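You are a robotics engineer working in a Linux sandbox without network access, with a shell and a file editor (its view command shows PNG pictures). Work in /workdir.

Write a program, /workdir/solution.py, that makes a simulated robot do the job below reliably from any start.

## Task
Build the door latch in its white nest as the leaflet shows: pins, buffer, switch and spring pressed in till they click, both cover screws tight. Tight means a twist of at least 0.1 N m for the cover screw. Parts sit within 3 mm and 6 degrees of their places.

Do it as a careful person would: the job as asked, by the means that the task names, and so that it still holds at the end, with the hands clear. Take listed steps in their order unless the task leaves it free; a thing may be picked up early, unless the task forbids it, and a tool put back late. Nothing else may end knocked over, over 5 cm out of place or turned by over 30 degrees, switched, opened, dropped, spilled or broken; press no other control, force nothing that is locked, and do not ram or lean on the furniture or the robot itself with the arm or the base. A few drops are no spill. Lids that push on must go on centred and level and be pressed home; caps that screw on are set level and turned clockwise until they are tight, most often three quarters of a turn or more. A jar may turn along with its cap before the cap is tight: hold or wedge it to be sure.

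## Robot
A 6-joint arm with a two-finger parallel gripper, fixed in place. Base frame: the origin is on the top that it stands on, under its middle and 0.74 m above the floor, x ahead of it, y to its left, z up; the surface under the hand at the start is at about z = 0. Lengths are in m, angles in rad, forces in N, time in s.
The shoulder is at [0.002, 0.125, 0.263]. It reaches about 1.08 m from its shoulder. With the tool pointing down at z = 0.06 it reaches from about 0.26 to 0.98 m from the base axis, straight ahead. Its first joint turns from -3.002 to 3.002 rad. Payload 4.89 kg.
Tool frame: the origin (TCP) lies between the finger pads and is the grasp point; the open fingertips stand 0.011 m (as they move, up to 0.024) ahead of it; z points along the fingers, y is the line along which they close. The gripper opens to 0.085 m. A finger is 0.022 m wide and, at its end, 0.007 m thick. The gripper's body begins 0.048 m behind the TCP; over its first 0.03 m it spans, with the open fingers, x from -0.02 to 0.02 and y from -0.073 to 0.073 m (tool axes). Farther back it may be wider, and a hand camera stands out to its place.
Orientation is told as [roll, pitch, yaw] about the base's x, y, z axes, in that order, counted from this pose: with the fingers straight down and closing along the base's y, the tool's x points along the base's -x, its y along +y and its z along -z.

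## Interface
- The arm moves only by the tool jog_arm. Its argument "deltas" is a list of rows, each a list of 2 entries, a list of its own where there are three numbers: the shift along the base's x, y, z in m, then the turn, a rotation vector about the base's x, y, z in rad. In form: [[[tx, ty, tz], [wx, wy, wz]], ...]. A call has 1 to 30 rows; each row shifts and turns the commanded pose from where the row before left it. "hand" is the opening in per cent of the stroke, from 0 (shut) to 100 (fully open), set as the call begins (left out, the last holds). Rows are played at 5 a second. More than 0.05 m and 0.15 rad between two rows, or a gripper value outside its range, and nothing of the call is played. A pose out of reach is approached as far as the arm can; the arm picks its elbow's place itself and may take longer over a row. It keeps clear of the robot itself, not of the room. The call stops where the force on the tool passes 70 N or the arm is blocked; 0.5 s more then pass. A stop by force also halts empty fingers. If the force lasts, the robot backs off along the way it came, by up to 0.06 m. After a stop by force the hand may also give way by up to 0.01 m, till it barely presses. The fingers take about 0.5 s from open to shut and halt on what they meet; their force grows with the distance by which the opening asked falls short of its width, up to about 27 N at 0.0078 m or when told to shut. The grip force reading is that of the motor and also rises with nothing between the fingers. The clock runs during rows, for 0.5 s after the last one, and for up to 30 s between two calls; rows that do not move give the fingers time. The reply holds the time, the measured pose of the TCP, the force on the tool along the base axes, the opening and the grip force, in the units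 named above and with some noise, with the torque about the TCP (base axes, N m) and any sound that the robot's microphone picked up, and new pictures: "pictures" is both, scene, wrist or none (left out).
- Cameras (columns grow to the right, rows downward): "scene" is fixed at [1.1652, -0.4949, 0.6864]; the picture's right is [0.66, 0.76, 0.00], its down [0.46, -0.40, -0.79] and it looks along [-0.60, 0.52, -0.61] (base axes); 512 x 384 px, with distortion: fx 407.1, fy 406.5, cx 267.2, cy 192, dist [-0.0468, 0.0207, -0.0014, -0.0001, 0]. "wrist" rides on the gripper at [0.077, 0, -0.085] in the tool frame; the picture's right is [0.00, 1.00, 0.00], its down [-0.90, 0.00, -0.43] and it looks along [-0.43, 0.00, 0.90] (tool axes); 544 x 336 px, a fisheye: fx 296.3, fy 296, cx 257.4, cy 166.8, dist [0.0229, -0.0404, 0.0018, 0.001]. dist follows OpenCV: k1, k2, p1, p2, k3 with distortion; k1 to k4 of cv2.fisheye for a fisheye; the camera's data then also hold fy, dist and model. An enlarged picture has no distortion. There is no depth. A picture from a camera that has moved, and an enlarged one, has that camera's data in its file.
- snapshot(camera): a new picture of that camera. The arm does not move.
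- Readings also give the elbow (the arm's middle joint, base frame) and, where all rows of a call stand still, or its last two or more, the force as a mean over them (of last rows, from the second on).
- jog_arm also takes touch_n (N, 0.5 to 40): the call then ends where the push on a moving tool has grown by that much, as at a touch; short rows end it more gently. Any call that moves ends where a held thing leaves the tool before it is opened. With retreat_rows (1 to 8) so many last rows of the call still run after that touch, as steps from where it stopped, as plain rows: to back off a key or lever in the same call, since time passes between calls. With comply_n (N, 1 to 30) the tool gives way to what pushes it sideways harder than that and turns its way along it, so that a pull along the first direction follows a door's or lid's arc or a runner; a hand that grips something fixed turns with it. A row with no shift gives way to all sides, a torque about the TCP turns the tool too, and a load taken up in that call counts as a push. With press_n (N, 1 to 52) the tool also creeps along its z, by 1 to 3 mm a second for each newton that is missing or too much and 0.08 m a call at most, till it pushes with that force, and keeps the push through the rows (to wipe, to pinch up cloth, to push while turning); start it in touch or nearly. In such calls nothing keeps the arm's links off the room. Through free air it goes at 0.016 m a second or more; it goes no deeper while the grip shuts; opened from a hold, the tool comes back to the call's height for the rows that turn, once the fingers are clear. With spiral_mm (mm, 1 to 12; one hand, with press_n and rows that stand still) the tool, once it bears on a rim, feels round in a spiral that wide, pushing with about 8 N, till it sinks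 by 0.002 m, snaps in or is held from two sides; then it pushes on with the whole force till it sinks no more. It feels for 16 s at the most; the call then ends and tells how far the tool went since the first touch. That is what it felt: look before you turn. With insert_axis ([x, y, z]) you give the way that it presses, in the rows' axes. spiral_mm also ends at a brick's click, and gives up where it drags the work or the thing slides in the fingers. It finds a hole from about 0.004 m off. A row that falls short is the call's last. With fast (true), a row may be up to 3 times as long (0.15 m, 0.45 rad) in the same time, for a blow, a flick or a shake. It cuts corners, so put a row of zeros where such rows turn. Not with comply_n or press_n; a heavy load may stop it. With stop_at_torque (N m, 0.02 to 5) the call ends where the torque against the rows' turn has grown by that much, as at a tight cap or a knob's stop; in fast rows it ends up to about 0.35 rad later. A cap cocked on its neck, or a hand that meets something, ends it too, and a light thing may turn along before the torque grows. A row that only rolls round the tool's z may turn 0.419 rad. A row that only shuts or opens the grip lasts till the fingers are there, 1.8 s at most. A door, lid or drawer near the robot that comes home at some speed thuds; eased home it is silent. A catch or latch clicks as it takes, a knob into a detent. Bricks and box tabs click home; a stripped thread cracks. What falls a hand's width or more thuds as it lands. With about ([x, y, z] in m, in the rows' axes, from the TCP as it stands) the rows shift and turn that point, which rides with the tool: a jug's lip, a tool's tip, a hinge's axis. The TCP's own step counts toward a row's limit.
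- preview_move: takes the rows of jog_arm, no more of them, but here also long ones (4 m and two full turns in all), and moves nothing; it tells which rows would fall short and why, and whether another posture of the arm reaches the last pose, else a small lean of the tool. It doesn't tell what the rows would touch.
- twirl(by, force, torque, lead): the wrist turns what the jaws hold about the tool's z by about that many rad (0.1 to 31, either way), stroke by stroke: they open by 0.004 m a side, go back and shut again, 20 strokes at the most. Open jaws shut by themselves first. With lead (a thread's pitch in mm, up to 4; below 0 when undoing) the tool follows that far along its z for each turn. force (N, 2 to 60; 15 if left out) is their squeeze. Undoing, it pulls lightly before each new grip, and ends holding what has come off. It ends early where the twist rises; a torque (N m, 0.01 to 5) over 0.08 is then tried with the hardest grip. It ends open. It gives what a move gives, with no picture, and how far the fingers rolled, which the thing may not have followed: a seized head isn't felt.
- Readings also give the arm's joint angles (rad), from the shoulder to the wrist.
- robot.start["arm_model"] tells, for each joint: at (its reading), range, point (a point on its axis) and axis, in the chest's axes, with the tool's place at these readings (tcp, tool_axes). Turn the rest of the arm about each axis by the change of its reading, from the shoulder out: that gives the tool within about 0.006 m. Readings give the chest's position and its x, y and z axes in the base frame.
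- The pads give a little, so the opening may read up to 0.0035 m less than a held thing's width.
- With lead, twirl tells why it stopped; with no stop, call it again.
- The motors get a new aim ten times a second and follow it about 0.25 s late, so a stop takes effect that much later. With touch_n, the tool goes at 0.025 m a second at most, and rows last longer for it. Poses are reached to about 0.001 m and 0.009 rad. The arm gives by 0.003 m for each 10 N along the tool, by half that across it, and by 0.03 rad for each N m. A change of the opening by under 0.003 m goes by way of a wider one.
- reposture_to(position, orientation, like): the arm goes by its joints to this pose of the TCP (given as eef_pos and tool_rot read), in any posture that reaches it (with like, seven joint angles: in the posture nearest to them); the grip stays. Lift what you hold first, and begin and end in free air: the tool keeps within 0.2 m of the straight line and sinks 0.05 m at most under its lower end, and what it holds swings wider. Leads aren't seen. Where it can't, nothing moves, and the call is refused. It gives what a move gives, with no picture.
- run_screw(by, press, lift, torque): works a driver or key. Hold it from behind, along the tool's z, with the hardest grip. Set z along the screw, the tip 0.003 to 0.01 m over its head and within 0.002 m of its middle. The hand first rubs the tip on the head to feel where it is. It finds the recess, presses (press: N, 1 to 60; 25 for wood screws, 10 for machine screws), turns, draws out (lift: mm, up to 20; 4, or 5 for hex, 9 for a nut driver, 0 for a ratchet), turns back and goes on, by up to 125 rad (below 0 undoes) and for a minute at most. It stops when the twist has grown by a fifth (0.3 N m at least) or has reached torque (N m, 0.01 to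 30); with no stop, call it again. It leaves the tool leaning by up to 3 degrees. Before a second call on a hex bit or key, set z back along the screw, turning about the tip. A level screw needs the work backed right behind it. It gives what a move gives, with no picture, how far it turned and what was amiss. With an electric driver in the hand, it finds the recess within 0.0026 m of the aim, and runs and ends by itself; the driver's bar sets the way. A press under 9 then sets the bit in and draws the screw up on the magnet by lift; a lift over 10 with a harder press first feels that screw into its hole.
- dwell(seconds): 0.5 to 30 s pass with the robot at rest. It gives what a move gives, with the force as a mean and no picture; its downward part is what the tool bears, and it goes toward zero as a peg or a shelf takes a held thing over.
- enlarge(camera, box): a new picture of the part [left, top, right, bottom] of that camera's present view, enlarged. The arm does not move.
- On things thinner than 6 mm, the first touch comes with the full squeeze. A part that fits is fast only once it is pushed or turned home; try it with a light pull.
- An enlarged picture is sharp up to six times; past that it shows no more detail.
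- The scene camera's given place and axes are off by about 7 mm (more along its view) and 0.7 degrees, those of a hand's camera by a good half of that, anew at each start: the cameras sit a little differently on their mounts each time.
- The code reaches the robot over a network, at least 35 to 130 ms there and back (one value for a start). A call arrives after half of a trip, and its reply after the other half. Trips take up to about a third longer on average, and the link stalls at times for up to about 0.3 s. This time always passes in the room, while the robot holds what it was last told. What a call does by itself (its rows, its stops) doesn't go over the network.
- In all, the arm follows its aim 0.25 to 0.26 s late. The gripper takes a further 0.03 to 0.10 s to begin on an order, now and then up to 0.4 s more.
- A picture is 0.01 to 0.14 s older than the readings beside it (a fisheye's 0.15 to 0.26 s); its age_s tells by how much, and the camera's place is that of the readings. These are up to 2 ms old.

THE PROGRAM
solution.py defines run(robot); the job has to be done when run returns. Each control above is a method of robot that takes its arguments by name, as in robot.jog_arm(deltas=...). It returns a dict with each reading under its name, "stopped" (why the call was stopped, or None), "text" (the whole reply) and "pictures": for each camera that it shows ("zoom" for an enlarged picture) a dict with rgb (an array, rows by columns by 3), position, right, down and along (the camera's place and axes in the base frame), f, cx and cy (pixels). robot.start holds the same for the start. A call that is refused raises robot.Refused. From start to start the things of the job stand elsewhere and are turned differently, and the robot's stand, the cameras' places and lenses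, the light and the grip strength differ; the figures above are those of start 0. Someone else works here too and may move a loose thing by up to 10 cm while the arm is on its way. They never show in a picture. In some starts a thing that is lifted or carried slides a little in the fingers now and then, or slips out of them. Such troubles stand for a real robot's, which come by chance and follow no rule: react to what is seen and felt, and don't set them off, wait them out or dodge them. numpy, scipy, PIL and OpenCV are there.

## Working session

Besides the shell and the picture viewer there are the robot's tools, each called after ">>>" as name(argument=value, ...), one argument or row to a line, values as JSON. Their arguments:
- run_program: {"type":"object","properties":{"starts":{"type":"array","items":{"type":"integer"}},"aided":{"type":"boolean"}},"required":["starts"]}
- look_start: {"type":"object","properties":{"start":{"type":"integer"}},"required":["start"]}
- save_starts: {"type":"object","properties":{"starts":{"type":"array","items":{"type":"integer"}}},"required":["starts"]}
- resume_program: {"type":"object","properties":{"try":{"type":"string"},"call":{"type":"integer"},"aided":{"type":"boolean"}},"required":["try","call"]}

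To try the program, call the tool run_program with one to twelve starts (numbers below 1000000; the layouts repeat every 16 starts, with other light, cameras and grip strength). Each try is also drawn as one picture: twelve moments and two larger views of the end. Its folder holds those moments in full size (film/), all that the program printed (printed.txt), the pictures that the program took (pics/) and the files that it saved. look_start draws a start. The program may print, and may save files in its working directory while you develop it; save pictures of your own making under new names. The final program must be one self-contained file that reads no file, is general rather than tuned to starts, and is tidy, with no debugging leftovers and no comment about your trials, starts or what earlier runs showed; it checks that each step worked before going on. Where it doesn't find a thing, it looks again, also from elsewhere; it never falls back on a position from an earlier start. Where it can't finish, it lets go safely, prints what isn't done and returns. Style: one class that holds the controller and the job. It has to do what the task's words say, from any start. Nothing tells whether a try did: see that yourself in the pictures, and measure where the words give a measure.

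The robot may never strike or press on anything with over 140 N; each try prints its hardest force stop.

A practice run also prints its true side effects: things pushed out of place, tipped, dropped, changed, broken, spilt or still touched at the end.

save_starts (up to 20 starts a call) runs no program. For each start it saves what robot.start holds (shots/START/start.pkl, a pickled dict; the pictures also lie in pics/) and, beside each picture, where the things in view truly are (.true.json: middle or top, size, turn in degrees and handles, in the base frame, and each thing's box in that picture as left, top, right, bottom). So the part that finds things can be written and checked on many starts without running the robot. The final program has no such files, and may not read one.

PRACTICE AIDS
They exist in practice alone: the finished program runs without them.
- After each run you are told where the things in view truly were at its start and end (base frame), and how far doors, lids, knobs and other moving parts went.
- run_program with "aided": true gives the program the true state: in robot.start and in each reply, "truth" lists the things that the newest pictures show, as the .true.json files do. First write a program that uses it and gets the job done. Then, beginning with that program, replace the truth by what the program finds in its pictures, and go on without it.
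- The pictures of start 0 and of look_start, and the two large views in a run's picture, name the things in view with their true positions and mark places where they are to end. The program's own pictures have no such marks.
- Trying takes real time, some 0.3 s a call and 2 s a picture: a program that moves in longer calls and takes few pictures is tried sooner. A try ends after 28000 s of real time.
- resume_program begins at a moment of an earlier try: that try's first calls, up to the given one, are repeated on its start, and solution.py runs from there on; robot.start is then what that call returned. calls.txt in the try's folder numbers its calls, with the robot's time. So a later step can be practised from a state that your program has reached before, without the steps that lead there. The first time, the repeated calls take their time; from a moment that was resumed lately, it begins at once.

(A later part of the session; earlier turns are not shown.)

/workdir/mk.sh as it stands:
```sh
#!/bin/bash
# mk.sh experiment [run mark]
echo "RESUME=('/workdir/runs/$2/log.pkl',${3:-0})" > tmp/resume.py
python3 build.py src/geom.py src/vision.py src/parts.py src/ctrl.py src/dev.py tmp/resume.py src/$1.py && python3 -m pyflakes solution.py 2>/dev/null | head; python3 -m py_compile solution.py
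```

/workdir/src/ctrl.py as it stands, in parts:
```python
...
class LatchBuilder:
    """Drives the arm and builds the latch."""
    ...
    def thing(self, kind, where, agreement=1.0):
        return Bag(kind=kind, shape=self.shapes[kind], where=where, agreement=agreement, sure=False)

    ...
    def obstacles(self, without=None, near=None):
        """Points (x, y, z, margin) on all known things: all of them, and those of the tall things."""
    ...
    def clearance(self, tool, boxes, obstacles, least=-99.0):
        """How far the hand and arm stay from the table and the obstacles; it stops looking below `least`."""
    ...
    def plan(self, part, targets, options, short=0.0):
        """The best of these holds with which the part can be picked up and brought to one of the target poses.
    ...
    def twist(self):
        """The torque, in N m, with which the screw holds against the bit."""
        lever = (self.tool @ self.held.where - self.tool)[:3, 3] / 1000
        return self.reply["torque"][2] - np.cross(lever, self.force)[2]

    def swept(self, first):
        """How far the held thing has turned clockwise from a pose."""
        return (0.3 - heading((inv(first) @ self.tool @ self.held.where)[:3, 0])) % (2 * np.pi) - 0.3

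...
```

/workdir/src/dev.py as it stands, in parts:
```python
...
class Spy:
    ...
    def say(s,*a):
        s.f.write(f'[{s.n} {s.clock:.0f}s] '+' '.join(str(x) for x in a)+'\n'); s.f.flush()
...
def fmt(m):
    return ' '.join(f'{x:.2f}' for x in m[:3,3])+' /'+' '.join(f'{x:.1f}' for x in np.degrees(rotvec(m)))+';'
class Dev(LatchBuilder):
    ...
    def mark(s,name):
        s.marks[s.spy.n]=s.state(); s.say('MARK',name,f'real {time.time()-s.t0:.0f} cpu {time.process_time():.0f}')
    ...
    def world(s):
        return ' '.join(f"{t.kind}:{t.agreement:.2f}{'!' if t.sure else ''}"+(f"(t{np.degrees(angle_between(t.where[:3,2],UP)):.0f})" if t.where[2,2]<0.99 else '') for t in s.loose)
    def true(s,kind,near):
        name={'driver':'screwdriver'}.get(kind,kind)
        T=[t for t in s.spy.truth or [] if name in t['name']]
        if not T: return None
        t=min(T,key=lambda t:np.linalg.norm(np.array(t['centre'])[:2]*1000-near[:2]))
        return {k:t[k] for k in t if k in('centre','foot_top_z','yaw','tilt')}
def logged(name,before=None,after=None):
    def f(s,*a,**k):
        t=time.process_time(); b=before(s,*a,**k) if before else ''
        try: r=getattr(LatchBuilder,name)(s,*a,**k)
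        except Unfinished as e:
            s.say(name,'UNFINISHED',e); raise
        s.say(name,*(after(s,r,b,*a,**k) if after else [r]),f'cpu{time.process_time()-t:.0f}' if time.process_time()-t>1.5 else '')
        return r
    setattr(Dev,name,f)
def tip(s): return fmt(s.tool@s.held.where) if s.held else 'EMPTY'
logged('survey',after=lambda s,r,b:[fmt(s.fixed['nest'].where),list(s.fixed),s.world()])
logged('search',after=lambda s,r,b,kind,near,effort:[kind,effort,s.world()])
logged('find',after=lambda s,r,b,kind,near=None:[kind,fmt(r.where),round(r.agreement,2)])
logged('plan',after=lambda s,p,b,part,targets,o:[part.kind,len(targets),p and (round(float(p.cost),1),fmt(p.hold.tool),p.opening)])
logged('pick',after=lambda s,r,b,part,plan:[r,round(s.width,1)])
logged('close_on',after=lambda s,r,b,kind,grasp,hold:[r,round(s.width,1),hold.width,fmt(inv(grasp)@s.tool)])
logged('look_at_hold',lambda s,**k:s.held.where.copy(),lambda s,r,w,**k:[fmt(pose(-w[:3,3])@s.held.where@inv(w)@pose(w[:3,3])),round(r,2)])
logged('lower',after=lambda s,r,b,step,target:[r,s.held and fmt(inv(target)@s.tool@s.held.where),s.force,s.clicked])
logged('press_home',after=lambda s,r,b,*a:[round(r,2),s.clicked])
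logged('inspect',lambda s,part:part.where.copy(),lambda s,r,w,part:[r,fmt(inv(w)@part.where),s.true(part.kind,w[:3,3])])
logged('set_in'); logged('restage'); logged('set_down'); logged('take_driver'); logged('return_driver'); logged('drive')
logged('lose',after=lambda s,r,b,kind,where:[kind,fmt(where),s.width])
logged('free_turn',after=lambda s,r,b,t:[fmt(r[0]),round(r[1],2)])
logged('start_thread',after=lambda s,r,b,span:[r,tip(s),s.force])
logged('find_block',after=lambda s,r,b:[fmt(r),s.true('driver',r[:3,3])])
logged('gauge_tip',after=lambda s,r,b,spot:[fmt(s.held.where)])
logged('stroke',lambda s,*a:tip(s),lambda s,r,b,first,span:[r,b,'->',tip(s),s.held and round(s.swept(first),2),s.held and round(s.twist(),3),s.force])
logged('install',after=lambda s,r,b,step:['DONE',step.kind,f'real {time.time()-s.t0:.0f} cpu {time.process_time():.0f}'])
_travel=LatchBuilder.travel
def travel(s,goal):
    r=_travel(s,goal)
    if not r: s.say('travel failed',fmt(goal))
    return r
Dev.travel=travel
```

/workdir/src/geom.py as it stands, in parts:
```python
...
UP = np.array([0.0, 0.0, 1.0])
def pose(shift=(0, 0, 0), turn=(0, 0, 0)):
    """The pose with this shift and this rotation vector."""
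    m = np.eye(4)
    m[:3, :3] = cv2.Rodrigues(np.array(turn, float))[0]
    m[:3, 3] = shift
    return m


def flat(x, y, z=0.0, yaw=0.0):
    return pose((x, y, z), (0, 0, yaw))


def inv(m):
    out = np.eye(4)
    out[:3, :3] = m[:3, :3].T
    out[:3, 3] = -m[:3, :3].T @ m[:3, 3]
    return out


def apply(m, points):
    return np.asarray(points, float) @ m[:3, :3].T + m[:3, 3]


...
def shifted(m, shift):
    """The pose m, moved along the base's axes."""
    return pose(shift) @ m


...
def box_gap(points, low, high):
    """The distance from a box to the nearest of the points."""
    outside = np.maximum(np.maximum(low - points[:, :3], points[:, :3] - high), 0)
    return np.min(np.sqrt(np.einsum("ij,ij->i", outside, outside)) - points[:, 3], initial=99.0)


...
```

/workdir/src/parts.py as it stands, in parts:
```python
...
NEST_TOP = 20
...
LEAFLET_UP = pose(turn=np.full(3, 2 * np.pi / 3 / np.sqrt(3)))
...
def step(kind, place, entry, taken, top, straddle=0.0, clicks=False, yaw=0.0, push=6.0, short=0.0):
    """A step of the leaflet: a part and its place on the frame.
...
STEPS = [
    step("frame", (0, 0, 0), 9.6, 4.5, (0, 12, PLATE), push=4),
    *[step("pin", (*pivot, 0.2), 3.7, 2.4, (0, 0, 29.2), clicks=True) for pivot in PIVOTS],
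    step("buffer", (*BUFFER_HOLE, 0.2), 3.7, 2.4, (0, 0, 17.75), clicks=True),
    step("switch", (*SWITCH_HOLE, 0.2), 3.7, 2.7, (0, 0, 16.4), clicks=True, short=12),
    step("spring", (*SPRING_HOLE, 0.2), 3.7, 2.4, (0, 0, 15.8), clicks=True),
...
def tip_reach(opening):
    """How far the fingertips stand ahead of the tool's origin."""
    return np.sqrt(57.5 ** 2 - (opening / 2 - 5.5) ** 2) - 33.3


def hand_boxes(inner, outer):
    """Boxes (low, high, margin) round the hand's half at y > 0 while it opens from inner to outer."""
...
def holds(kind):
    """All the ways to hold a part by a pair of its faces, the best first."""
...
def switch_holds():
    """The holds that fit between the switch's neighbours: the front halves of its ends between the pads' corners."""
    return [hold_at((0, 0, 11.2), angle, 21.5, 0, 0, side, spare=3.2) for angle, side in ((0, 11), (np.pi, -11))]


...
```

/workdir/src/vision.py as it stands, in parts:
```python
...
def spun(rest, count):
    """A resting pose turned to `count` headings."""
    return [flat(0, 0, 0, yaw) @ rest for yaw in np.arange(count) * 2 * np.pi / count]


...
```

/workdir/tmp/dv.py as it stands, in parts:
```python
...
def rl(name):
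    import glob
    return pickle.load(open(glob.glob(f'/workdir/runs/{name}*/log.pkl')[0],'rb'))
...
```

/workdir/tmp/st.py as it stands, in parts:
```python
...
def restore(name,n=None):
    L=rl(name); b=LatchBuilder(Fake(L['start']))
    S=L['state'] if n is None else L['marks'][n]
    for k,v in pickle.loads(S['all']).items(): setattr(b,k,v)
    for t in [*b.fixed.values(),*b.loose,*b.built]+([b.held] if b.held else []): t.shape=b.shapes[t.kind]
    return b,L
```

```bash
cd /workdir; cat src/vision.py; cat tmp/st.py; cat tmp/dv.py; cat tmp/tr.sh
```

```text
from geom import *

# ---------------------------------------------------------------------------
# Pictures: projection, colours and the fit of a shape to a picture's edges.
# ---------------------------------------------------------------------------


def make_view(picture):
    """A picture with its camera; `img` is the square root of its light, which evens out contrast."""
    u, _, vt = np.linalg.svd(np.array([picture["right"], picture["down"], picture["along"]], float).T)
    cam = pose(np.array(picture["position"], float) * 1000)
    cam[:3, :3] = u @ vt
    rgb = np.ascontiguousarray(picture["rgb"], np.uint8)
    img = cv2.GaussianBlur(np.sqrt(rgb.astype(np.float32) + 8) * 16, (0, 0), 0.9)
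    return Bag(rgb=rgb, img=img, cam=cam, f=np.array([picture["f"], picture.get("fy", picture["f"])]),
               c=np.array([picture["cx"], picture["cy"]]), model=picture.get("model"),
               dist=picture.get("dist"), tool=None, screens=[], free=np.ones(rgb.shape[:2], np.float32))


def project(view, points):
    local = apply(inv(view.cam), points)
    xy = local[..., :2] / np.maximum(local[..., 2:], 1.0)
    r = np.linalg.norm(xy, axis=-1, keepdims=True) + 1e-9
    if view.model == "fisheye":
        t = np.arctan(r)
        xy = xy / r * t * (1 + sum(k * t ** (2 * i + 2) for i, k in enumerate(view.dist)))
    elif view.model == "radial":
        r = np.minimum(r, 1.2)
        xy = xy * (1 + view.dist[0] * r ** 2 + view.dist[1] * r ** 4)
    return xy * view.f + view.c


def on_plane(view, pixels, z):
    """Where the rays through these pixels of an enlarged picture meet the height z."""
    xy = (np.asarray(pixels, float) - view.c) / view.f
    rays = np.concatenate([xy, np.ones_like(xy[..., :1])], -1) @ view.cam[:3, :3].T
    return view.cam[:3, 3] + rays * (z - view.cam[2, 3]) / np.minimum(rays[..., 2:], -1e-3)


def pixels_per_mm(view, point):
    return view.f[0] / max(apply(inv(view.cam), point)[2], 1.0)


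def in_picture(view, uv, margin=3):
    h, w = view.rgb.shape[:2]
    return (uv[..., 0] > margin) & (uv[..., 1] > margin) & (uv[..., 0] < w - 1 - margin) & (uv[..., 1] < h - 1 - margin)


def sample(image, uv):
    uv = uv.astype(np.float32)
    return cv2.remap(image, uv[..., 0], uv[..., 1], cv2.INTER_LINEAR, borderMode=cv2.BORDER_REPLICATE)


def plan_grid(origin, half_x, half_y, step):
    """Points in the x-y plane of the pose `origin`, as a picture's rows and columns."""
    xs, ys = np.meshgrid(np.arange(-half_x, half_x + 1e-6, step), np.arange(-half_y, half_y + 1e-6, step))
    return apply(origin, np.dstack([xs, ys, np.zeros_like(xs)]))


def table_colour(views):
    return np.median(np.vstack([view.rgb[::4, ::4].reshape(-1, 3) for view in views]), 0)


def tones(view, grey):
    """Each pixel against the table, in logarithms: brightness, red over green and green over blue."""
    ratio = np.log((cv2.GaussianBlur(view.rgb.astype(np.float32), (0, 0), 0.8) + 4) / (grey + 4)).astype(np.float32)
    return np.dstack([ratio.mean(2), ratio[..., 0] - ratio[..., 1], ratio[..., 1] - ratio[..., 2]])


def likeness(tone, hue):
    """How near each pixel is to a hue, from 0 to 1; without a hue, to the warm white of nest and paper."""
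    if hue is None:
        return np.interp(tone[..., 1] + tone[..., 2], (0, 0.06, 0.17, 0.25), (0, 1, 1, 0)) * np.interp(
            tone[..., 0], (-0.3, 0.25), (0, 1))
    return np.clip(1.5 - 2.2 * np.linalg.norm(tone[..., 1:] - hue, axis=2) / np.linalg.norm(hue), 0, 1)


def locate(maps, inner, outer, centre, span, step, yaws):
    """The pose on the table at which (view, measure) maps are high at the inner points and low at the outer."""
    marks = np.vstack([inner, outer])
    weights = np.r_[np.full(len(inner), 1 / len(inner)), np.full(len(outer), -1 / len(outer))]
    reach, pad = int(span / step), int(np.linalg.norm(marks[:, :2], axis=1).max() / step) + 1
    layers = {}
    for z in set(marks[:, 2]):
        grid = plan_grid(flat(centre[0], centre[1], z), (reach + pad) * step, (reach + pad) * step, step)
        total, count = 0, 0
        for view, measure in maps:
            uv = project(view, grid)
            seen = in_picture(view, uv)
            total, count = total + sample(measure.astype(np.float32), uv) * seen, count + seen
        layers[z] = total / (count + 0.7)
    best, size = (-np.inf, None), 2 * reach + 1
    for yaw in yaws:
        cells = np.round(apply(flat(0, 0, 0, yaw), marks)[:, :2] / step).astype(int) + pad
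        score = sum(w * layers[z][i:i + size, j:j + size] for (j, i), z, w in zip(cells, marks[:, 2], weights))
        i, j = np.unravel_index(score.argmax(), score.shape)
        if score[i, j] > best[0]:
            best = (score[i, j], flat(centre[0] + (j - reach) * step, centre[1] + (i - reach) * step, 0, yaw))
    return best


def patch(half_x, half_y, z):
    """Points all over a level rectangle."""
    return np.array([(x, y, z) for x in np.linspace(-half_x, half_x, 7) for y in np.linspace(-half_y, half_y, 5)])


def rim(half_x, half_y, z):
    """Points round a level rectangle."""
    points = patch(half_x, half_y, z)
    return points[(np.abs(points[:, :2]) > (0.99 * half_x, 0.99 * half_y)).any(1)]


def find_edges(view, uv, normals, reach):
    """The offset along each normal of the likeliest edge within reach (pixels), and its strength."""
    steps = np.arange(-int(reach) - 2, int(reach) + 3)
    line = uv[:, None] + normals[:, None] * steps[:, None]
    aside = normals[:, None, ::-1] * (2, -2)
    profile = (sample(view.img, line) + sample(view.img, line + aside) + sample(view.img, line - aside)) / 3
    slope = np.linalg.norm(profile[:, 2:] - profile[:, :-2], axis=2) / 2
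    peaks = (slope[:, 1:-1] >= slope[:, :-2]) & (slope[:, 1:-1] > slope[:, 2:])
    merit = peaks * np.sqrt(slope[:, 1:-1]) * np.exp(-0.5 * (steps[2:-2] / (0.6 * reach)) ** 2)
    rows, best = np.arange(len(uv)), merit.argmax(1) + 1
    a, b, c = slope[rows, best - 1], slope[rows, best], slope[rows, best + 1]
    offset = steps[best + 1] + np.clip(0.5 * (a - c) / np.minimum(a - 2 * b + c, -1e-6), -0.5, 0.5)
    along = np.linalg.norm(sample(view.img, (uv + normals * offset[:, None])[:, None] + aside / 2)
                           - sample(view.img, (uv + normals * offset[:, None])[:, None] - aside / 2), axis=2)[:, 0] / 2
    return offset, np.maximum(b - along, 0) * (merit.max(1) > 0)


def edge_terms(view, shape, where, reach, others=()):
    """For each visible edge sample: its place, its misfit in mm, the misfit's gradient and its weight."""
    points, tangents, outline = visible_edges(shape, where, view.cam[:3, 3], [*others, *view.screens])
    points = apply(where, points)
    uv = project(view, points)
    run = project(view, points + 0.3 * tangents @ where[:3, :3].T) - uv
    scale = pixels_per_mm(view, apply(where, shape.middle))
    keep = in_picture(view, uv) & (np.linalg.norm(run, axis=1) > 0.05 * scale)
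    if keep.sum() < 8:
        return None
    points, uv, normals, outline = points[keep], uv[keep], unit(run[keep])[:, ::-1] * (-1, 1), outline[keep]
    reach_px = max(2.5, reach * scale)
    offset, strength = find_edges(view, uv, normals, reach_px)
    gradient = np.stack([np.sum((project(view, points + step) - uv) * normals, 1) for step in np.eye(3) * 0.1], 1) * 10
    clear = np.clip((strength - 0.7) / 3, 0, 1)
    weight = clear * np.where(outline, 1, 0.5) / (1 + (offset / (0.4 * reach_px)) ** 2) ** 2
    noise = max(0.8, 0.15 * scale) / scale
    agrees = np.clip((strength - 0.5) / 1.5, 0, 1) * (np.abs(offset) < max(1.3, 0.4 * scale))
    return Bag(points=points, misfit=offset / scale, gradient=gradient / scale, agrees=agrees, outline=outline,
               weight=weight / noise ** 2 * min(1, 60 / len(weight)))


def motion_terms(terms, axes):
    """How the misfits change with a small shift and turn in the frame `axes`."""
    rotation = axes[:3, :3]
    return np.hstack([terms.gradient @ rotation, np.cross(terms.points - axes[:3, 3], terms.gradient) @ rotation])


def nudge(where, axes, step):
    return axes @ pose(step[:3], step[3:]) @ inv(axes) @ where


def fit(shape, where, views, slack, reaches=(2, 1.5, 1, 0.7, 0.5, 0.5), axes=None, others=(), anchor=None):
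    """Moves a shape onto the pictures' edges; gives its pose, the share of its edges that agree and their weight.

    `slack` tells how far it may shift along and turn about the `axes` (the base's if none) from `anchor`."""
    anchor = where if anchor is None else anchor
    frame = np.eye(4) if axes is None else axes.copy()
    stiffness = 1 / np.square(slack)
    found = []
    for reach in reaches:
        frame[:3, 3] = apply(where, shape.middle)
        away = np.r_[frame[:3, 3] - apply(anchor, shape.middle), rotvec(where @ inv(anchor))]
        normal, rhs = np.diag(stiffness), -stiffness * (away.reshape(2, 3) @ frame[:3, :3]).ravel()
        found = [t for t in (edge_terms(view, shape, where, reach, others) for view in views) if t]
        for terms in found:
            jacobian = motion_terms(terms, frame)
            normal += jacobian.T @ (jacobian * terms.weight[:, None])
            rhs += jacobian.T @ (terms.weight * terms.misfit)
        where = nudge(where, frame, np.linalg.solve(normal, rhs))
    if not found:
        return Bag(where=where, agreement=0.0, evidence=-99.0)
    lengths = np.concatenate([np.where(t.outline, 1, 0.4) for t in found]) * shape.spacing
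    agreement = float(np.concatenate([t.agrees for t in found]) @ lengths / lengths.sum())
    return Bag(where=where, agreement=agreement, evidence=(agreement - 0.45) * lengths.sum() / len(found))


def fit_with_camera(shape, where, views, mount, given, slack):
    """Fits a shape and the hand camera's mount together; gives both and the share of edges that agree."""
    anchor = where
    stiffness = 1 / np.square(np.r_[slack, 6, 6, 6, 0.012, 0.012, 0.012])
    for reach in (15, 12, 10, 8, 6, 4, 3, 2, 1.5, 1.5, 1, 1):
        frame, off = pose(apply(where, shape.middle)), inv(given) @ mount
        away = np.r_[frame[:3, 3] - apply(anchor, shape.middle), rotvec(where @ inv(anchor)), off[:3, 3], rotvec(off)]
        normal, rhs, agrees = np.diag(stiffness), -stiffness * away, [0.0]
        for view in views:
            view.cam = view.tool @ mount
            terms = edge_terms(view, shape, where, reach)
            if terms:
                jacobian = np.hstack([motion_terms(terms, frame), -motion_terms(terms, view.cam)])
                normal += jacobian.T @ (jacobian * terms.weight[:, None])
                rhs += jacobian.T @ (terms.weight * terms.misfit)
                agrees += list(terms.agrees)
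        step = np.linalg.solve(normal, rhs)
        where, mount = nudge(where, frame, step[:6]), mount @ pose(step[6:9], step[9:])
    return Bag(where=where, mount=mount, agreement=float(np.mean(agrees)))


def edge_field(view, grid):
    """How clear an edge is at each point of a grid, times the cosine and sine of twice its direction."""
    uv = project(view, grid)
    scale = pixels_per_mm(view, grid.mean((0, 1))) * np.linalg.norm(grid[0, 1] - grid[0, 0])
    plan = sample(cv2.GaussianBlur(view.img, (0, 0), 0.4 * scale), uv)
    gx, gy = cv2.Sobel(plan, cv2.CV_32F, 1, 0) / 8, cv2.Sobel(plan, cv2.CV_32F, 0, 1) / 8
    xx, yy, xy = (gx * gx).sum(2), (gy * gy).sum(2), (gx * gy).sum(2)
    strength = np.sqrt(xx + yy)
    ridge = np.clip(2.5 * (strength / (cv2.GaussianBlur(strength, (0, 0), 2.5) + 0.5) - 0.8), 0, 1)
    clear = np.clip((strength - 0.8) / 4, 0, 1) * ridge * in_picture(view, uv) * sample(view.free, uv) / (xx + yy + 1e-6)
    return cv2.GaussianBlur(np.dstack([clear * (xx - yy), clear * 2 * xy]).astype(np.float32), (0, 0), 0.8)


def match(shape, poses, views, centre, span, step, level=None):
    """Slides a shape in each of its poses over the table, up to `span` from the centre.

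    Gives the best place of each pose with its score, best first.  With a level, only the edges at that
    height count, which look the same from everywhere."""
    poses = [shifted(p, (np.asarray(centre) - apply(p, shape.middle)) * (1, 1, 0)) for p in poses]
    height = apply(poses[0], shape.middle)[2] if level is None else level
    reach, size = int(span / step), int(shape.radius * (1.5 if level is None else 1.05) / step) + 2
    grid = plan_grid(flat(centre[0], centre[1], height), (reach + size) * step, (reach + size) * step, step)
    fields = [edge_field(view, grid) for view in views]
    found = []
    for where in poses:
        score = np.zeros((2 * reach + 1, 2 * reach + 1), np.float32)
        for view, field in zip(views, fields):
            eye = view.cam[:3, 3]
            if level is None:
                points, tangents, outline = visible_edges(shape, where, eye)
            else:
                chosen = shape.sharp & (np.abs(apply(where, shape.points)[:, 2] - level) < 0.5)
                points, tangents, outline = shape.points[chosen], shape.tangents[chosen], chosen[chosen]
            ends = apply(where, np.array([points, points + 0.3 * tangents]))
            ends = (eye + (ends - eye) * (height - eye[2]) / (ends[..., 2:] - eye[2]))[..., :2]
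            run = ends[1] - ends[0]
            weight = np.where(outline, 1, 0.5) * np.linalg.norm(run, axis=1)
            twice = 2 * np.arctan2(run[:, 1], run[:, 0])
            cells = np.clip(np.round((ends[0] - centre[:2]) / step).astype(int) + size, 0, 2 * size)
            template = np.zeros((2 * size + 1, 2 * size + 1, 2), np.float32)
            np.add.at(template, (cells[:, 1], cells[:, 0]),
                      -np.column_stack([np.cos(twice), np.sin(twice)]) * (weight / weight.sum())[:, None])
            score += cv2.matchTemplate(field, template, cv2.TM_CCORR) / len(views)
        i, j = np.unravel_index(score.argmax(), score.shape)
        found.append((float(score[i, j]), shifted(where, ((j - reach) * step, (i - reach) * step, 0))))
    return sorted(found, key=lambda item: -item[0])


def spun(rest, count):
    """A resting pose turned to `count` headings."""
    return [flat(0, 0, 0, yaw) @ rest for yaw in np.arange(count) * 2 * np.pi / count]


def silhouette(view, shape, where, margin):
    """The pixels that a shape covers, and those within `margin` mm of it."""
    mask = np.zeros(view.rgb.shape[:2], np.uint8)
    for piece in shape.pieces:
        low, high = (apply(where, np.column_stack([piece.outline, np.full(len(piece.outline), z)]))
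                     for z in (piece.low, piece.high))
        depth = apply(inv(view.cam), np.vstack([low, high]))[:, 2]
        if depth.max() > 30:
            low, high = (np.clip(project(view, p), -20000, 20000).round().astype(np.int32) for p in (low, high))
            for face in [low, high, *np.stack([low, np.roll(low, 1, 0), np.roll(high, 1, 0), high], 1)]:
                cv2.fillPoly(mask, [face], 1)
    scale = view.f[0] / np.linalg.norm(apply(where, shape.middle) - view.cam[:3, 3])
    return cv2.distanceTransform(1 - mask, cv2.DIST_L2, 3) <= margin * scale


def drawn_edges(view, shape, where, margin):
    """The pixels within `margin` mm of the edges that a shape shows."""
    mask = np.ones(view.rgb.shape[:2], np.uint8)
    uv = project(view, apply(where, visible_edges(shape, where, view.cam[:3, 3])[0]))
    columns, rows = uv[in_picture(view, uv, 0)].round().astype(int).T
    mask[rows, columns] = 0
    return cv2.distanceTransform(mask, cv2.DIST_L2, 3) <= margin * pixels_per_mm(view, apply(where, shape.middle))


def busy_spots(view):
    """The places with much fine detail in the free part of a picture, as (strength, pixel); shadows have little."""
    scale = pixels_per_mm(view, on_plane(view, np.array(view.rgb.shape[1::-1]) / 2, 0))
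    light = np.log(view.rgb.astype(np.float32).mean(2) + 20)
    fine, coarse = (cv2.GaussianBlur(light * view.free, (0, 0), mm * scale)
                    / (cv2.GaussianBlur(view.free, (0, 0), mm * scale) + 1e-6) for mm in (0.7, 1.8))
    detail = fine - coarse
    strength = np.sqrt(cv2.GaussianBlur(detail ** 2 * view.free, (0, 0), 3.5 * scale))
    peaks = strength == cv2.dilate(strength, np.ones((int(14 * scale) | 1,) * 2, np.uint8))
    return [(strength[i, j], np.array([j, i])) for i, j in np.argwhere(peaks & (strength > 0.025))]
from dv import *
import ctrl
from ctrl import *
class Fake:
    def __init__(s,start): s.start=start
def restore(name,n=None):
    L=rl(name); b=LatchBuilder(Fake(L['start']))
    S=L['state'] if n is None else L['marks'][n]
    for k,v in pickle.loads(S['all']).items(): setattr(b,k,v)
    for t in [*b.fixed.values(),*b.loose,*b.built]+([b.held] if b.held else []): t.shape=b.shapes[t.kind]
    return b,L
import sys, pickle, json
sys.path.insert(0,'/workdir/src'); sys.path.insert(0,'/workdir/tmp')
from parts import *
from tile import tile
np.set_printoptions(precision=2,suppress=True,linewidth=200)
def fat(v):
    v.img=cv2.GaussianBlur(np.sqrt(v.rgb.astype(np.float32)+8)*16,(0,0),0.9); v.free=np.ones(v.rgb.shape[:2],np.float32); return v
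def overlay(v,items,scale=1,im=None,r=10):
    if im is None: im=cv2.resize(v.rgb,None,fx=scale,fy=scale,interpolation=cv2.INTER_CUBIC).copy()
    for shape,where in items:
        pts,tan,o=visible_edges(shape,where,v.cam[:3,3])
        for q,oo in zip(project(v,apply(where,pts)),o):
            q=((q+0.5)*scale-0.5)
            if abs(q).max()<5000: cv2.circle(im,(int(q[0]*16),int(q[1]*16)),r,(255,0,255) if oo else (255,255,0),-1,cv2.LINE_AA,4)
    return im
def ortho(v,where,z,x0,x1,y0,y1,k=8,grid=5):
    xs,ys=np.meshgrid(np.arange(x0,x1,1/k),np.arange(y1,y0,-1/k))
    uv=project(v,apply(where,np.dstack([xs,ys,np.full_like(xs,z)]))).astype(np.float32)
    im=cv2.remap(v.rgb,uv[...,0],uv[...,1],cv2.INTER_CUBIC).copy()
    if grid:
        g=im.copy()
        for x in range(int(np.ceil(x0/grid))*grid,int(x1),grid):
            cv2.line(g,(int((x-x0)*k),0),(int((x-x0)*k),im.shape[0]),(0,255,255) if x%(2*grid)==0 else (0,160,160),1)
        for y in range(int(np.ceil(y0/grid))*grid,int(y1),grid):
            cv2.line(g,(0,int((y1-y)*k)),(im.shape[1],int((y1-y)*k)),(0,255,255) if y%(2*grid)==0 else (0,160,160),1)
        im=cv2.addWeighted(im,0.7,g,0.3,0)
        G=2*grid
        for x in range(int(np.ceil(x0/G))*G,int(x1),G): cv2.putText(im,str(x),(int((x-x0)*k)+2,12),0,0.4,(255,255,0))
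        for y in range(int(np.ceil(y0/G))*G,int(y1),G): cv2.putText(im,str(y),(2,int((y1-y)*k)-2),0,0.4,(255,255,0))
    return im
def truth(s):
    T={}
    for t in json.load(open(f'/workdir/shots/{s}/pics/000_scene.true.json'))['things']:
        n=t['name']; n=n+'2' if n in T else n
        T[n]=t
    return T
def log(s,run='008'):
    return pickle.load(open(f'/workdir/runs/{run}_start{s}/log.pkl','rb'))
def survey(s):
    L=log(s); N,M=pickle.load(open('/workdir/tmp/cal1.pkl','rb'))[s]
    V=[fat(v) for v in L['survey']+[L['first']]]
    for v in V: v.cam=v.tool@M
    return L,N,M,V
def mosaic(V,N,z,x0,x1,y0,y1,k):
    xs,ys=np.meshgrid(np.arange(x0,x1,1/k),np.arange(y1,y0,-1/k)); G=apply(N,np.dstack([xs,ys,np.full_like(xs,z)]))
    best=np.full(xs.shape,1e9); out=np.zeros(xs.shape+(3,),np.uint8)
    for v in V:
        uv=project(v,G); d=np.abs(uv-272).max(2); m=(d<best)&in_picture(v,uv); best[m]=d[m]; out[m]=sample(v.rgb,uv)[m]
    return out
def views(L):
    out=[]
    for d in L['views']:
        v=Bag(rgb=cv2.imdecode(d['jpg'],1),model=None,dist=None,screens=[],**{k:d[k] for k in d if k!='jpg'}); out.append(fat(v))
    return out
def rl(name):
    import glob
    return pickle.load(open(glob.glob(f'/workdir/runs/{name}*/log.pkl')[0],'rb'))
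def fmt(m): return ' '.join(f'{x:.2f}' for x in m[:3,3])+' /'+' '.join(f'{x:.2f}' for x in np.degrees(rotvec(m)))+';'
def calls(L,a,b):
    for n,name,k,r in L['calls']:
        if a<=n<=b: print(n,name,len(k.get('deltas',[])),{x:(round(y,1) if isinstance(y,float) else y) for x,y in k.items() if x!='deltas'},r.get('eef_pos'),r.get('ft_force'),r.get('width'),r.get('grasp_force'),(r.get('stopped') or '')[:40],r.get('heard',''))
#!/bin/bash
# tr.sh run from to [width]
awk -F'[][ ]' -v a=$2 -v b=$3 '$2>=a && $2<=b' /workdir/runs/$1*/trace.txt | sed -e 's/the force on the tool changed by as much as was asked; the commanded pose now lies on the row.s line, as far along as the tool got/TOUCH/' -e 's/; the commanded pose is now the measured one//' -e "s/, 'insert_axis': \[0, 0, -1\]//" -e 's/the tool went since the first touch/went/' -e 's/it sank and bears again, or is held from two sides/SANK/' -e 's/stopped in row/row/' -e 's/    jog_arm//' -e "s/'//g" | cut -c1-${4:-200}
```

```bash
cd /workdir; sed -i 's/for angle, side in ((0, 11), (np.pi, -11))\]/for angle, side in ((0, -11), (np.pi, 11))]/' src/parts.py; grep -n "def switch_holds" -A12 tmp/src_bak2/parts.py; python3 - <<'E'
import sys; sys.path.insert(0,'tmp')
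from st import *
b,L=restore('034_start12')
print([t.kind for t in b.built])
seat=b.fixed['nest'].where@flat(0,0,NEST_TOP)@STEPS[4].seat
b.built=b.built[:4]
for h in switch_holds():
    print(fmt(h.tool))
    print(apply(h.tool,[(-11,0,tip_reach(21.5)),(11,0,tip_reach(21.5))]))
    own=b.shapes['switch'].cloud
    local=np.column_stack([apply(inv(h.tool),own),np.zeros(len(own))]); local[:,1]=abs(local[:,1])
    print([box_gap(local,lo,hi) for lo,hi,_ in hand_boxes(h.width+2,h.width+6)])
    ob=b.obstacles(near=seat[:3,3])
    for z in (0,2,4,6,8,12):
        print(z,b.clearance(shifted(seat,z*UP)@h.tool,hand_boxes(h.width,h.width+h.spare),ob), b.clearance(shifted(seat,z*UP)@h.tool,hand_boxes(h.width,h.width),ob))
    # true finger
    for z in (0,2,4):
      for op in (21.5,24.7):
        tool=shifted(seat,z*UP)@h.tool
        g=[]
        for side in (0,np.pi):
            w=tool@flat(0,0,0,side)@flat(0,op/2,tip_reach(op))@LEAFLET_UP
            pts=apply(w,b.shapes['finger'].cloud)
            g.append(cKDTree(ob.fine[:,:3]).query(pts)[0].min())
        print('finger',z,op,g)
E
```

```text
176:def switch_holds():
177-    """The holds that fit between the switch's neighbours: its plunger and its back between the pads' corners."""
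178-    plunger = GRIPS["switch"][0]
179-    found = [hold_at(plunger.point, angle, plunger.width, np.radians(30) * sign, 0, 11 * sign)
180-             for angle in plunger.angles for sign in (1, -1)]
181-    for hold in found:
182-        hold.short, hold.spare = 12, 3.2
183-    return found
184-
185-
186-def driver_holds():
187-    """The ways to hold the screwdriver from behind; best are those from which the camera sees the bit."""
188-    return sorted((hold_at((0, 0, 192), angle, width, pitch, 22, cost=cost + 20 * abs(pitch) + (pitch < 0))
['frame', 'pin', 'pin', 'buffer', 'switch', 'spring', 'claw', 'pawl', 'lever', 'cover', 'screw', 'screw']
0.00 -11.00 35.16 /127.28 127.28 0.00;
[[  0.  -22.   11.2]
 [  0.    0.   11.2]]
[np.float64(1.0), np.float64(1.0), np.float64(28.91780321754701), np.float64(66.75982448453715), np.float64(96.75982448453715), np.float64(86.86385695205855)]
0 0.0 0.0
2 0.0 0.0
4 0.3429177695618495 1.5276196769243369
6 0.3429177973835657 1.5276201734630563
8 0.34291782520674896 1.5276206700019415
12 0.7058478191830055 1.5791225239073032
finger 0 21.5 [np.float64(0.7699840257821339), np.float64(1.5395731935722963)]
finger 0 24.7 [np.float64(0.6216785027156211), np.float64(1.0375205703666543)]
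finger 2 21.5 [np.float64(1.9293300665693895), np.float64(1.8124773371849443)]
finger 2 24.7 [np.float64(1.6125745477438231), np.float64(0.4887123801631254)]
finger 4 21.5 [np.float64(3.0809610912923575), np.float64(1.7244053260241088)]
finger 4 24.7 [np.float64(1.5353929666534438), np.float64(0.46076892350819915)]
-0.00 -11.00 35.16 /127.28 -127.28 -0.00;
[[  0.    0.   11.2]
 [ -0.  -22.   11.2]]
[np.float64(1.0), np.float64(1.0), np.float64(28.91780321754701), np.float64(66.75982448453715), np.float64(96.75982448453715), np.float64(90.64397191533307)]
0 0.0 0.0
2 0.0 0.0
4 0.3429177695618181 1.52761967692424
6 0.34291779738353423 1.5276201734629595
8 0.34291782520671754 1.5276206700018449
12 0.7058478191829118 1.5791225239072098
finger 0 21.5 [np.float64(1.5395731935723123), np.float64(0.7699840257821807)]
finger 0 24.7 [np.float64(1.0375205703666226), np.float64(0.6216785027155814)]
finger 2 21.5 [np.float64(1.8124773371849978), np.float64(1.9293300665694457)]
finger 2 24.7 [np.float64(0.48871238016305807), np.float64(1.6125745477439195)]
finger 4 21.5 [np.float64(1.7244053260240109), np.float64(3.0809610912924668)]
finger 4 24.7 [np.float64(0.46076892350812776), np.float64(1.535392966653554)]
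```

```bash
cd /workdir; python3 - <<'E'
s=open('src/dev.py').read()
i=s.index('def logged(name')
s=s[:i]+'''def logged(name,before=None,after=None):
    def f(s,*a,**k):
        t=time.process_time(); b=before(s,*a,**k) if before else ''
        try: r=getattr(LatchBuilder,name)(s,*a,**k)
        except Unfinished as e:
            s.say(name,'UNFINISHED',e); raise
        except Slipped:
            s.say(name,'SLIPPED',fmt(s.lost),fmt(s.tool)); raise
        s.say(name,*(after(s,r,b,*a,**k) if after else [r]),f'cpu{time.process_time()-t:.0f}' if time.process_time()-t>1.5 else '')
        return r
    setattr(Dev,name,f)
def tip(s): return fmt(s.tool@s.held.where) if s.held else 'EMPTY'
logged('survey',after=lambda s,r,b:[fmt(s.fixed['nest'].where),list(s.fixed),s.world()])
logged('search',after=lambda s,r,b,kind,near,effort:[kind,effort,s.world()])
logged('find',lambda s,kind:s.mark('find '+kind),lambda s,r,b,kind:[kind,fmt(r.where),round(r.agreement,2)])
logged('plan',after=lambda s,p,b,part,targets,o,short=0:[part.kind,len(targets),p and (round(float(p.cost),1),fmt(p.hold.tool),p.opening)])
logged('pick',after=lambda s,r,b,part,plan:[r,round(s.width,1)])
logged('close_on',after=lambda s,r,b,kind,grasp,hold:[r,round(s.width,1),hold.width,fmt(inv(grasp)@s.tool)])
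logged('look_at_hold',lambda s,**k:s.held.where.copy(),lambda s,r,w,**k:[fmt(pose(-w[:3,3])@s.held.where@inv(w)@pose(w[:3,3])),round(r,2)])
logged('lower',after=lambda s,r,b,step,target:[r,s.held and fmt(inv(target)@s.tool@s.held.where),s.force,s.clicked])
logged('press_home',after=lambda s,r,b,*a:[round(r,2),s.clicked])
logged('inspect',after=lambda s,r,b,kind,target,heights:[r is not None and fmt(inv(target)@r),s.true(kind,target[:3,3])])
for n in 'set_in restage set_down put_aside take_driver return_driver drive sits'.split(): logged(n)
logged('free_turn',after=lambda s,r,b,t:[fmt(r[0]),round(r[1],2)])
logged('find_block',after=lambda s,r,b:[fmt(r),s.true('driver',r[:3,3])])
logged('gauge_tip',after=lambda s,r,b,spot:[fmt(s.held.where)])
logged('engage',after=lambda s,r,b,first,level:[round(r,2),'level',round(level,2),fmt(inv(first)@s.tool@s.held.where),s.force])
logged('stroke',after=lambda s,r,b,first,span:[r,fmt(inv(first)@s.tool@s.held.where),round(s.swept(first),2),round(s.twist(),3),s.force])
logged('install',after=lambda s,r,b,step:['DONE',step.kind,f'real {time.time()-s.t0:.0f} cpu {time.process_time():.0f}'])
_travel=LatchBuilder.travel
def travel(s,goal):
    r=_travel(s,goal)
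    if not r: s.say('travel failed',fmt(goal))
    return r
Dev.travel=travel
def move(s,goal,tolerance=0.7):
    n=s.spy.n; r=LatchBuilder.move(s,goal,tolerance)
    if s.spy.n-n>7 or not r: s.say('move',r,s.spy.n-n,tolerance)
    return r
Dev.move=move
'''
open('src/dev.py','w').write(s)
E
./mk.sh x_all; python3 tmp/lint.py; cat tmp/lint.py | head -40; cat build.py
```

```text
undefined []
self.? set()
unused ['__getattr__']
long [1410, 1519, 1621, 1630, 1778, 1785, 1788, 1808, 1813, 1815, 1821, 1836, 1843, 1846, 1855]
import ast,sys,builtins,re
src=open(sys.argv[1] if len(sys.argv)>1 else 'solution.py').read(); t=ast.parse(src)
stored=set(dir(builtins)); used={}
for n in ast.walk(t):
    if isinstance(n,ast.Name): (stored.add(n.id) if not isinstance(n.ctx,ast.Load) else used.setdefault(n.id,n.lineno))
    elif isinstance(n,(ast.FunctionDef,ast.ClassDef)): stored.add(n.name)
    elif isinstance(n,ast.arg): stored.add(n.arg)
    elif isinstance(n,ast.alias): stored.add((n.asname or n.name).split('.')[0])
    elif isinstance(n,ast.ExceptHandler) and n.name: stored.add(n.name)
print('undefined',[(k,v) for k,v in used.items() if k not in stored])
defs={n.name for n in ast.walk(t) if isinstance(n,ast.FunctionDef)}
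attrs={n.attr for n in ast.walk(t) if isinstance(n,ast.Attribute) and isinstance(n.value,ast.Name) and n.value.id=='self' and isinstance(n.ctx,ast.Store)}
print('self.?',{n.attr for n in ast.walk(t) if isinstance(n,ast.Attribute) and isinstance(n.value,ast.Name) and n.value.id=='self' and n.attr not in defs|attrs})
names=defs|{x.id for n in t.body if isinstance(n,ast.Assign) for tg in n.targets for x in ast.walk(tg) if isinstance(x,ast.Name)}
print('unused',[k for k in names if len(re.findall(r'\b'+k+r'\b',src))<2])
print('long',[i+1 for i,l in enumerate(src.split('\n')) if len(l)>130][:20])
import sys,re
out=[]
for f in sys.argv[1:]:
    s=open(f).read()
    s=re.sub(r'^from (geom|vision|parts|ctrl|dev) import \*\n','',s,flags=re.M)
    out.append(s.strip('\n'))
open('solution.py','w').write('\n\n\n'.join(out)+'\n')
```

```bash
cd /workdir; cat > tmp/t_plan.py <<'E'
import sys,time; sys.path.insert(0,'tmp')
from st import *
import glob
for name in ('034_start12','034_start3','034_start0','034_start6'):
    L=rl(name); print(name,list(L['marks'])[:20])
    n=min(L['marks']) if L['marks'] else None
    b,L=restore(name,n)
    print([t.kind for t in b.loose],[t.kind for t in b.built])
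    for step in STEPS:
        parts=[t for t in b.loose if t.kind==step.kind]
        seat=b.fixed['nest'].where@flat(0,0,NEST_TOP)@step.seat
        if parts:
            part=parts[0]; t=time.time()
            options = switch_holds() if step.kind == "switch" else [hold for hold in holds(step.kind) if hold.tool[2, 2] < 0]
            p=b.plan(part,[seat@sp for sp in spun(np.eye(4),24 if part.shape.round else 1)],options,step.short)
            print(step.kind,p and (round(p.cost,1),fmt(p.hold.tool),p.hold.width,p.opening),f'{time.time()-t:.1f}s')
            b.loose=[x for x in b.loose if x is not part]
        if not any(t.kind==step.kind and np.allclose(t.where[:2,3],seat[:2,3],atol=2) for t in b.built): b.built.append(b.thing(step.kind,seat))
E
python3 tmp/t_plan.py
```

```text
034_start12 []
[] ['frame', 'pin', 'pin', 'buffer', 'switch', 'spring', 'claw', 'pawl', 'lever', 'cover', 'screw', 'screw']
034_start3 []
['cover', 'claw', 'pawl', 'lever', 'screw', 'spring', 'screw', 'switch'] ['frame', 'pin', 'pin', 'buffer']
switch None 0.0s
spring (np.float64(4.0), '0.00 0.00 36.20 /180.00 -0.00 0.00;', 11.6, 20.6) 0.7s
claw (np.float64(1.1), '0.00 0.00 34.59 /127.28 127.28 0.00;', 18, 27) 0.4s
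pawl (np.float64(4.0), '0.00 0.00 29.46 /103.24 -147.45 -0.00;', 21.6, 30.6) 1.3s
lever (np.float64(4.6), '31.19 -15.61 26.11 /40.49 175.39 0.00;', 17.4, 26.4) 0.4s
cover (np.float64(-0.3), '-4.00 17.05 29.13 /0.00 180.00 0.00;', 5.5, 14.5) 0.1s
screw (np.float64(0.9), '0.00 0.00 31.70 /0.00 180.00 0.00;', 11, 20) 0.3s
screw (np.float64(0.9), '0.00 0.00 31.70 /0.00 180.00 0.00;', 11, 20) 0.2s
034_start0 []
['cover', 'pawl', 'lever', 'screw', 'screw', 'claw'] ['frame', 'pin', 'pin', 'buffer', 'switch', 'spring']
claw (np.float64(1.3), '0.00 0.00 34.59 /127.28 127.28 0.00;', 18, 27) 0.0s
pawl (np.float64(9.0), '2.57 7.06 28.13 /93.39 -133.37 16.47;', 21.6, 30.6) 1.3s
lever (np.float64(4.9), '31.19 -15.61 26.11 /40.49 175.39 0.00;', 17.4, 26.4) 0.1s
cover (np.float64(-0.3), '-4.00 17.05 29.13 /0.00 180.00 0.00;', 5.5, 14.5) 0.0s
screw (np.float64(0.9), '0.00 0.00 31.70 /0.00 180.00 0.00;', 11, 20) 0.2s
screw (np.float64(1.8), '4.00 0.00 33.70 /0.00 180.00 0.00;', 11, 20) 0.5s
034_start6 []
['cover', 'lever', 'pin', 'screw', 'screw', 'screw', 'screw', 'screw'] ['frame', 'pin', 'pin', 'buffer', 'switch', 'spring', 'claw']
pin None 38.0s
lever (np.float64(5.0), '31.19 -15.61 26.11 /175.39 -40.49 0.00;', 17.4, 26.4) 0.1s
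cover (np.float64(-0.2), '-4.00 17.05 29.13 /0.00 180.00 0.00;', 5.5, 14.5) 0.0s
screw (np.float64(0.9), '0.00 0.00 31.70 /0.00 180.00 0.00;', 11, 20) 0.3s
screw None 41.2s
```

>>> run_program(
  starts=[1,5,9,10],
  aided=true,
)

```text
start 1: the program ran to its end; ended at 1061 s after 491 calls; force stops 0; side effects: none; picture: runs/035_start1/film.png
truly, at the start (base frame, m): latch frame middle [0.36, 0.002, 0.012], turned -87.0 degrees; latch claw middle [0.167, 0.227, 0.008], turned 97.0 degrees; latch pawl middle [0.132, 0.3, 0.008], turned 107.0 degrees; release lever middle [0.414, 0.336, 0.01], turned 126.0 degrees; latch cover middle [0.535, 0.314, 0.009], turned -57.0 degrees; pivot pin middle [0.62, 0.232, 0.015], turned 63.0 degrees; pivot pin middle [0.345, 0.318, 0.015], turned -47.0 degrees; rubber buffer middle [0.745, 0.2, 0.009], turned -63.0 degrees; micro switch middle [0.484, 0.041, 0.008], turned -45.0 degrees; pawl spring middle [0.576, 0.077, 0.007], turned -116.0 degrees; cover screw middle [0.587, 0.164, 0.008], turned 34.0 degrees; cover screw middle [0.641, 0.288, 0.008], turned 151.0 degrees
truly, at the end (base frame, m): latch frame middle [0.45, 0.17, 0.032], turned 0.0 degrees; latch claw middle [0.437, 0.162, 0.034], turned 0.0 degrees; latch pawl middle [0.473, 0.163, 0.034], turned -2.0 degrees; release lever middle [0.499, 0.169, 0.046], turned -2.0 degrees; latch cover middle [0.45, 0.179, 0.052], turned -1.0 degrees; pivot pin middle [0.478, 0.18, 0.035], turned 48.0 degrees; pivot pin middle [0.424, 0.162, 0.035], turned -107.0 degrees; pawl spring middle [0.493, 0.156, 0.028], turned 1.0 degrees; cover screw middle [0.398, 0.198, 0.042], turned 161.0 degrees; cover screw middle [0.502, 0.198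, 0.042], turned -93.0 degrees; electric cross screwdriver middle [0.761, 0.293, 0.159], turned 23.0 degrees; way bar (green end pushed in: it drives in; red: o middle [0.763, 0.288, 0.109], slid to 0.005 (shut -0.005, open 0.005); electric cross screwdriver shaft middle [0.76, 0.292, 0.055], turned to 0.0 degrees (shut 0.0, open 360.0); tool block middle [0.76, 0.291, 0.035], turned 22.0 degrees; leaflet middle [0.499, 0.501, 0.133], turned 0.0 degrees
truly, parts that move: way bar (green end pushed in: it drives in; red: o slides from -5 (shut) to 5 (open) mm: 5 at the start, 5 to 5 on the way, 5 at the end; electric cross screwdriver shaft turns from 0 (shut) to 360 (open) degrees: -0 at the start, -0 to -0 on the way, 0 at the end
The latch is built and both screws are tight.

start 5: the program ran to its end; ended at 603 s after 263 calls; force stops 0; side effects: none; picture: runs/035_start5/film.png
truly, at the start (base frame, m): latch frame middle [0.296, -0.42, 0.012], turned -102.0 degrees; latch claw middle [0.269, -0.28, 0.008], turned -116.0 degrees; latch pawl middle [0.236, -0.084, 0.008], turned -139.0 degrees; release lever middle [0.272, -0.183, 0.01], turned -129.0 degrees; latch cover middle [0.499, -0.168, 0.009], turned 131.0 degrees; pivot pin middle [0.367, -0.292, 0.015], turned -100.0 degrees; pivot pin middle [0.605, -0.351, 0.015], turned -110.0 degrees; rubber buffer middle [0.398, -0.463, 0.009], turned -171.0 degrees; micro switch middle [0.398, -0.602, 0.008], turned -124.0 degrees; pawl spring middle [0.624, -0.293, 0.007], turned 100.0 degrees; cover screw middle [0.61, -0.31, 0.008], turned 165.0 degrees; cover screw middle [0.706, -0.491, 0.008], turned 93.0 degrees; electric cross screwdriver middle [0.772, -0.418, 0.159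], turned -18.0 degrees; way bar (green end pushed in: it drives in; red: o middle [0.771, -0.422, 0.108], slid to 0.005 (shut -0.005, open 0.005); leaflet middle [0.636, 0.011, 0.133], turned -45.0 degrees; electric cross screwdriver shaft middle [0.773, -0.417, 0.055], turned to -0.0 degrees (shut 0.0, open 360.0)
truly, at the end (base frame, m): latch frame middle [0.439, -0.268, 0.032], turned -45.0 degrees; latch claw middle [0.423, -0.265, 0.034], turned -45.0 degrees; latch pawl middle [0.236, -0.084, 0.008], turned -139.0 degrees; release lever middle [0.272, -0.183, 0.01], turned -129.0 degrees; latch cover middle [0.499, -0.168, 0.009], turned 131.0 degrees; pivot pin middle [0.415, -0.256, 0.035], turned 150.0 degrees; pivot pin middle [0.465, -0.281, 0.035], turned -108.0 degrees; rubber buffer middle [0.451, -0.256, 0.029], turned 147.0 degrees; micro switch middle [0.433, -0.235, 0.029], turned -45.0 degrees; pawl spring middle [0.459, -0.309, 0.028], turned -45.0 degrees; cover screw middle [0.61, -0.31, 0.008], turned 165.0 degrees; cover screw middle [0.706, -0.491, 0.008], turned 93.0 degrees
truly, parts that move: way bar (green end pushed in: it drives in; red: o slides from -5 (shut) to 5 (open) mm: 5 at the start, 5 to 5 on the way, 5 at the end; electric cross screwdriver shaft turns from 0 (shut) to 360 (open) degrees: -0 at the start, -0 to -0 on the way, -0 at the end
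Stopped, as no pawl was found. Not done: setting in the pawl, setting in the lever, setting in the cover, setting in the screw, setting in the screw, tightening the screws, clearing away.

start 9: the program ran to its end; ended at 667 s after 262 calls; force stops 0; side effects: none; picture: runs/035_start9/film.png
truly, at the start (base frame, m): latch frame middle [0.487, 0.103, 0.012], turned -91.0 degrees; latch claw middle [0.146, 0.217, 0.008], turned -167.0 degrees; latch pawl middle [0.367, 0.187, 0.008], turned 71.0 degrees; release lever middle [0.439, 0.42, 0.01], turned -88.0 degrees; latch cover middle [0.371, 0.3, 0.009], turned -88.0 degrees; pivot pin middle [0.571, 0.179, 0.015], turned -85.0 degrees; pivot pin middle [0.692, 0.042, 0.015], turned 165.0 degrees; rubber buffer middle [0.604, 0.216, 0.009], turned 76.0 degrees; micro switch middle [0.524, 0.396, 0.008], turned 56.0 degrees; pawl spring middle [0.617, 0.271, 0.006], turned -180.0 degrees; cover screw middle [0.659, 0.369, 0.008], turned 110.0 degrees; cover screw middle [0.758, 0.145, 0.008], turned -119.0 degrees; electric cross screwdriver middle [0.74, 0.388, 0.159], turned -8.0 degrees; way bar (green end pushed in: it drives in; red: o middle [0.74, 0.383, 0.108], slid to 0.005 (shut -0.005, open 0.005); electric cross screwdriver shaft middle [0.74, 0.389, 0.055], turned to -0.0 degrees (shut 0.0, open 360.0); tool block middle [0.741, 0.389, 0.035], turned -8.0 degrees
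truly, at the end (base frame, m): latch frame middle [0.5, 0.27, 0.032], turned 0.0 degrees; latch claw middle [0.146, 0.217, 0.008], turned -167.0 degrees; latch pawl middle [0.367, 0.187, 0.008], turned 71.0 degrees; release lever middle [0.439, 0.42, 0.01], turned -88.0 degrees; latch cover middle [0.371, 0.3, 0.009], turned -88.0 degrees; pivot pin middle [0.528, 0.28, 0.035], turned -70.0 degrees; pivot pin middle [0.474, 0.262, 0.035], turned 135.0 degrees; rubber buffer middle [0.5, 0.287, 0.029], turned -2.0 degrees; micro switch middle [0.472, 0.29, 0.029], turned 0.0 degrees; pawl spring middle [0.23, 0.39, 0.006], turned -60.0 degrees; cover screw middle [0.659, 0.369, 0.008], turned 110.0 degrees; cover screw middle [0.758, 0.145, 0.008], turned -119.0 degrees; leaflet middle [0.512, 0.6, 0.133], turned 2.0 degrees
truly, parts that move: way bar (green end pushed in: it drives in; red: o slides from -5 (shut) to 5 (open) mm: 5 at the start, 5 to 5 on the way, 5 at the end; electric cross screwdriver shaft turns from 0 (shut) to 360 (open) degrees: -0 at the start, -0 to -0 on the way, -0 at the end
Stopped, as the spring would not go in. Not done: setting in the spring, setting in the claw, setting in the pawl, setting in the lever, setting in the cover, setting in the screw, setting in the screw, tightening the screws, clearing away.

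start 10: the program ran to its end; ended at 1395 s after 591 calls; force stops 0; side effects: none; picture: runs/035_start10/film.png
truly, at the start (base frame, m): latch frame middle [0.11, 0.399, 0.012], turned -57.0 degrees; latch claw middle [-0.093, 0.48, 0.008], turned -25.0 degrees; latch pawl middle [0.029, 0.549, 0.008], turned 165.0 degrees; release lever middle [0.208, 0.246, 0.01], turned 94.0 degrees; latch cover middle [0.124, 0.709, 0.009], turned 17.0 degrees; pivot pin middle [0.259, 0.704, 0.015], turned -33.0 degrees; pivot pin middle [0.062, 0.635, 0.015], turned 82.0 degrees; rubber buffer middle [0.437, 0.809, 0.008], turned 141.0 degrees; micro switch middle [0.3, 0.538, 0.008], turned 14.0 degrees; pawl spring middle [0.273, 0.475, 0.007], turned 118.0 degrees; cover screw middle [0.441, 0.619, 0.008], turned 42.0 degrees; cover screw middle [0.368, 0.713, 0.01], turned 65.0 degrees; leaflet middle [-0.029, 0.825, 0.133], turned 41.0 degrees
truly, at the end (base frame, m): latch frame middle [0.198, 0.58, 0.032], turned 45.0 degrees; latch claw middle [0.195, 0.564, 0.034], turned 43.0 degrees; latch pawl middle [0.22, 0.592, 0.034], turned 46.0 degrees; release lever middle [0.233, 0.615, 0.046], turned 47.0 degrees; latch cover middle [0.192, 0.586, 0.052], turned 45.0 degrees; pivot pin middle [0.185, 0.556, 0.035], turned 6.0 degrees; pawl spring middle [0.238, 0.6, 0.028], turned 45.0 degrees; cover screw middle [0.141, 0.563, 0.042], turned 172.0 degrees; cover screw middle [0.215, 0.636, 0.042], turned -150.0 degrees; electric cross screwdriver middle [0.244, 0.845, 0.159], turned 27.0 degrees; way bar (green end pushed in: it drives in; red: o middle [0.246, 0.841, 0.108], slid to 0.005 (shut -0.005, open 0.005); electric cross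 screwdriver shaft middle [0.243, 0.846, 0.055], turned to 0.0 degrees (shut 0.0, open 360.0); tool block middle [0.242, 0.846, 0.035], turned 27.0 degrees; leaflet middle [-0.029, 0.825, 0.133], turned 41.0 degrees
truly, parts that move: way bar (green end pushed in: it drives in; red: o slides from -5 (shut) to 5 (open) mm: 5 at the start, 5 to 5 on the way, 5 at the end; electric cross screwdriver shaft turns from 0 (shut) to 360 (open) degrees: -0 at the start, -0 to -0 on the way, 0 at the end
The latch is built and both screws are tight.
```

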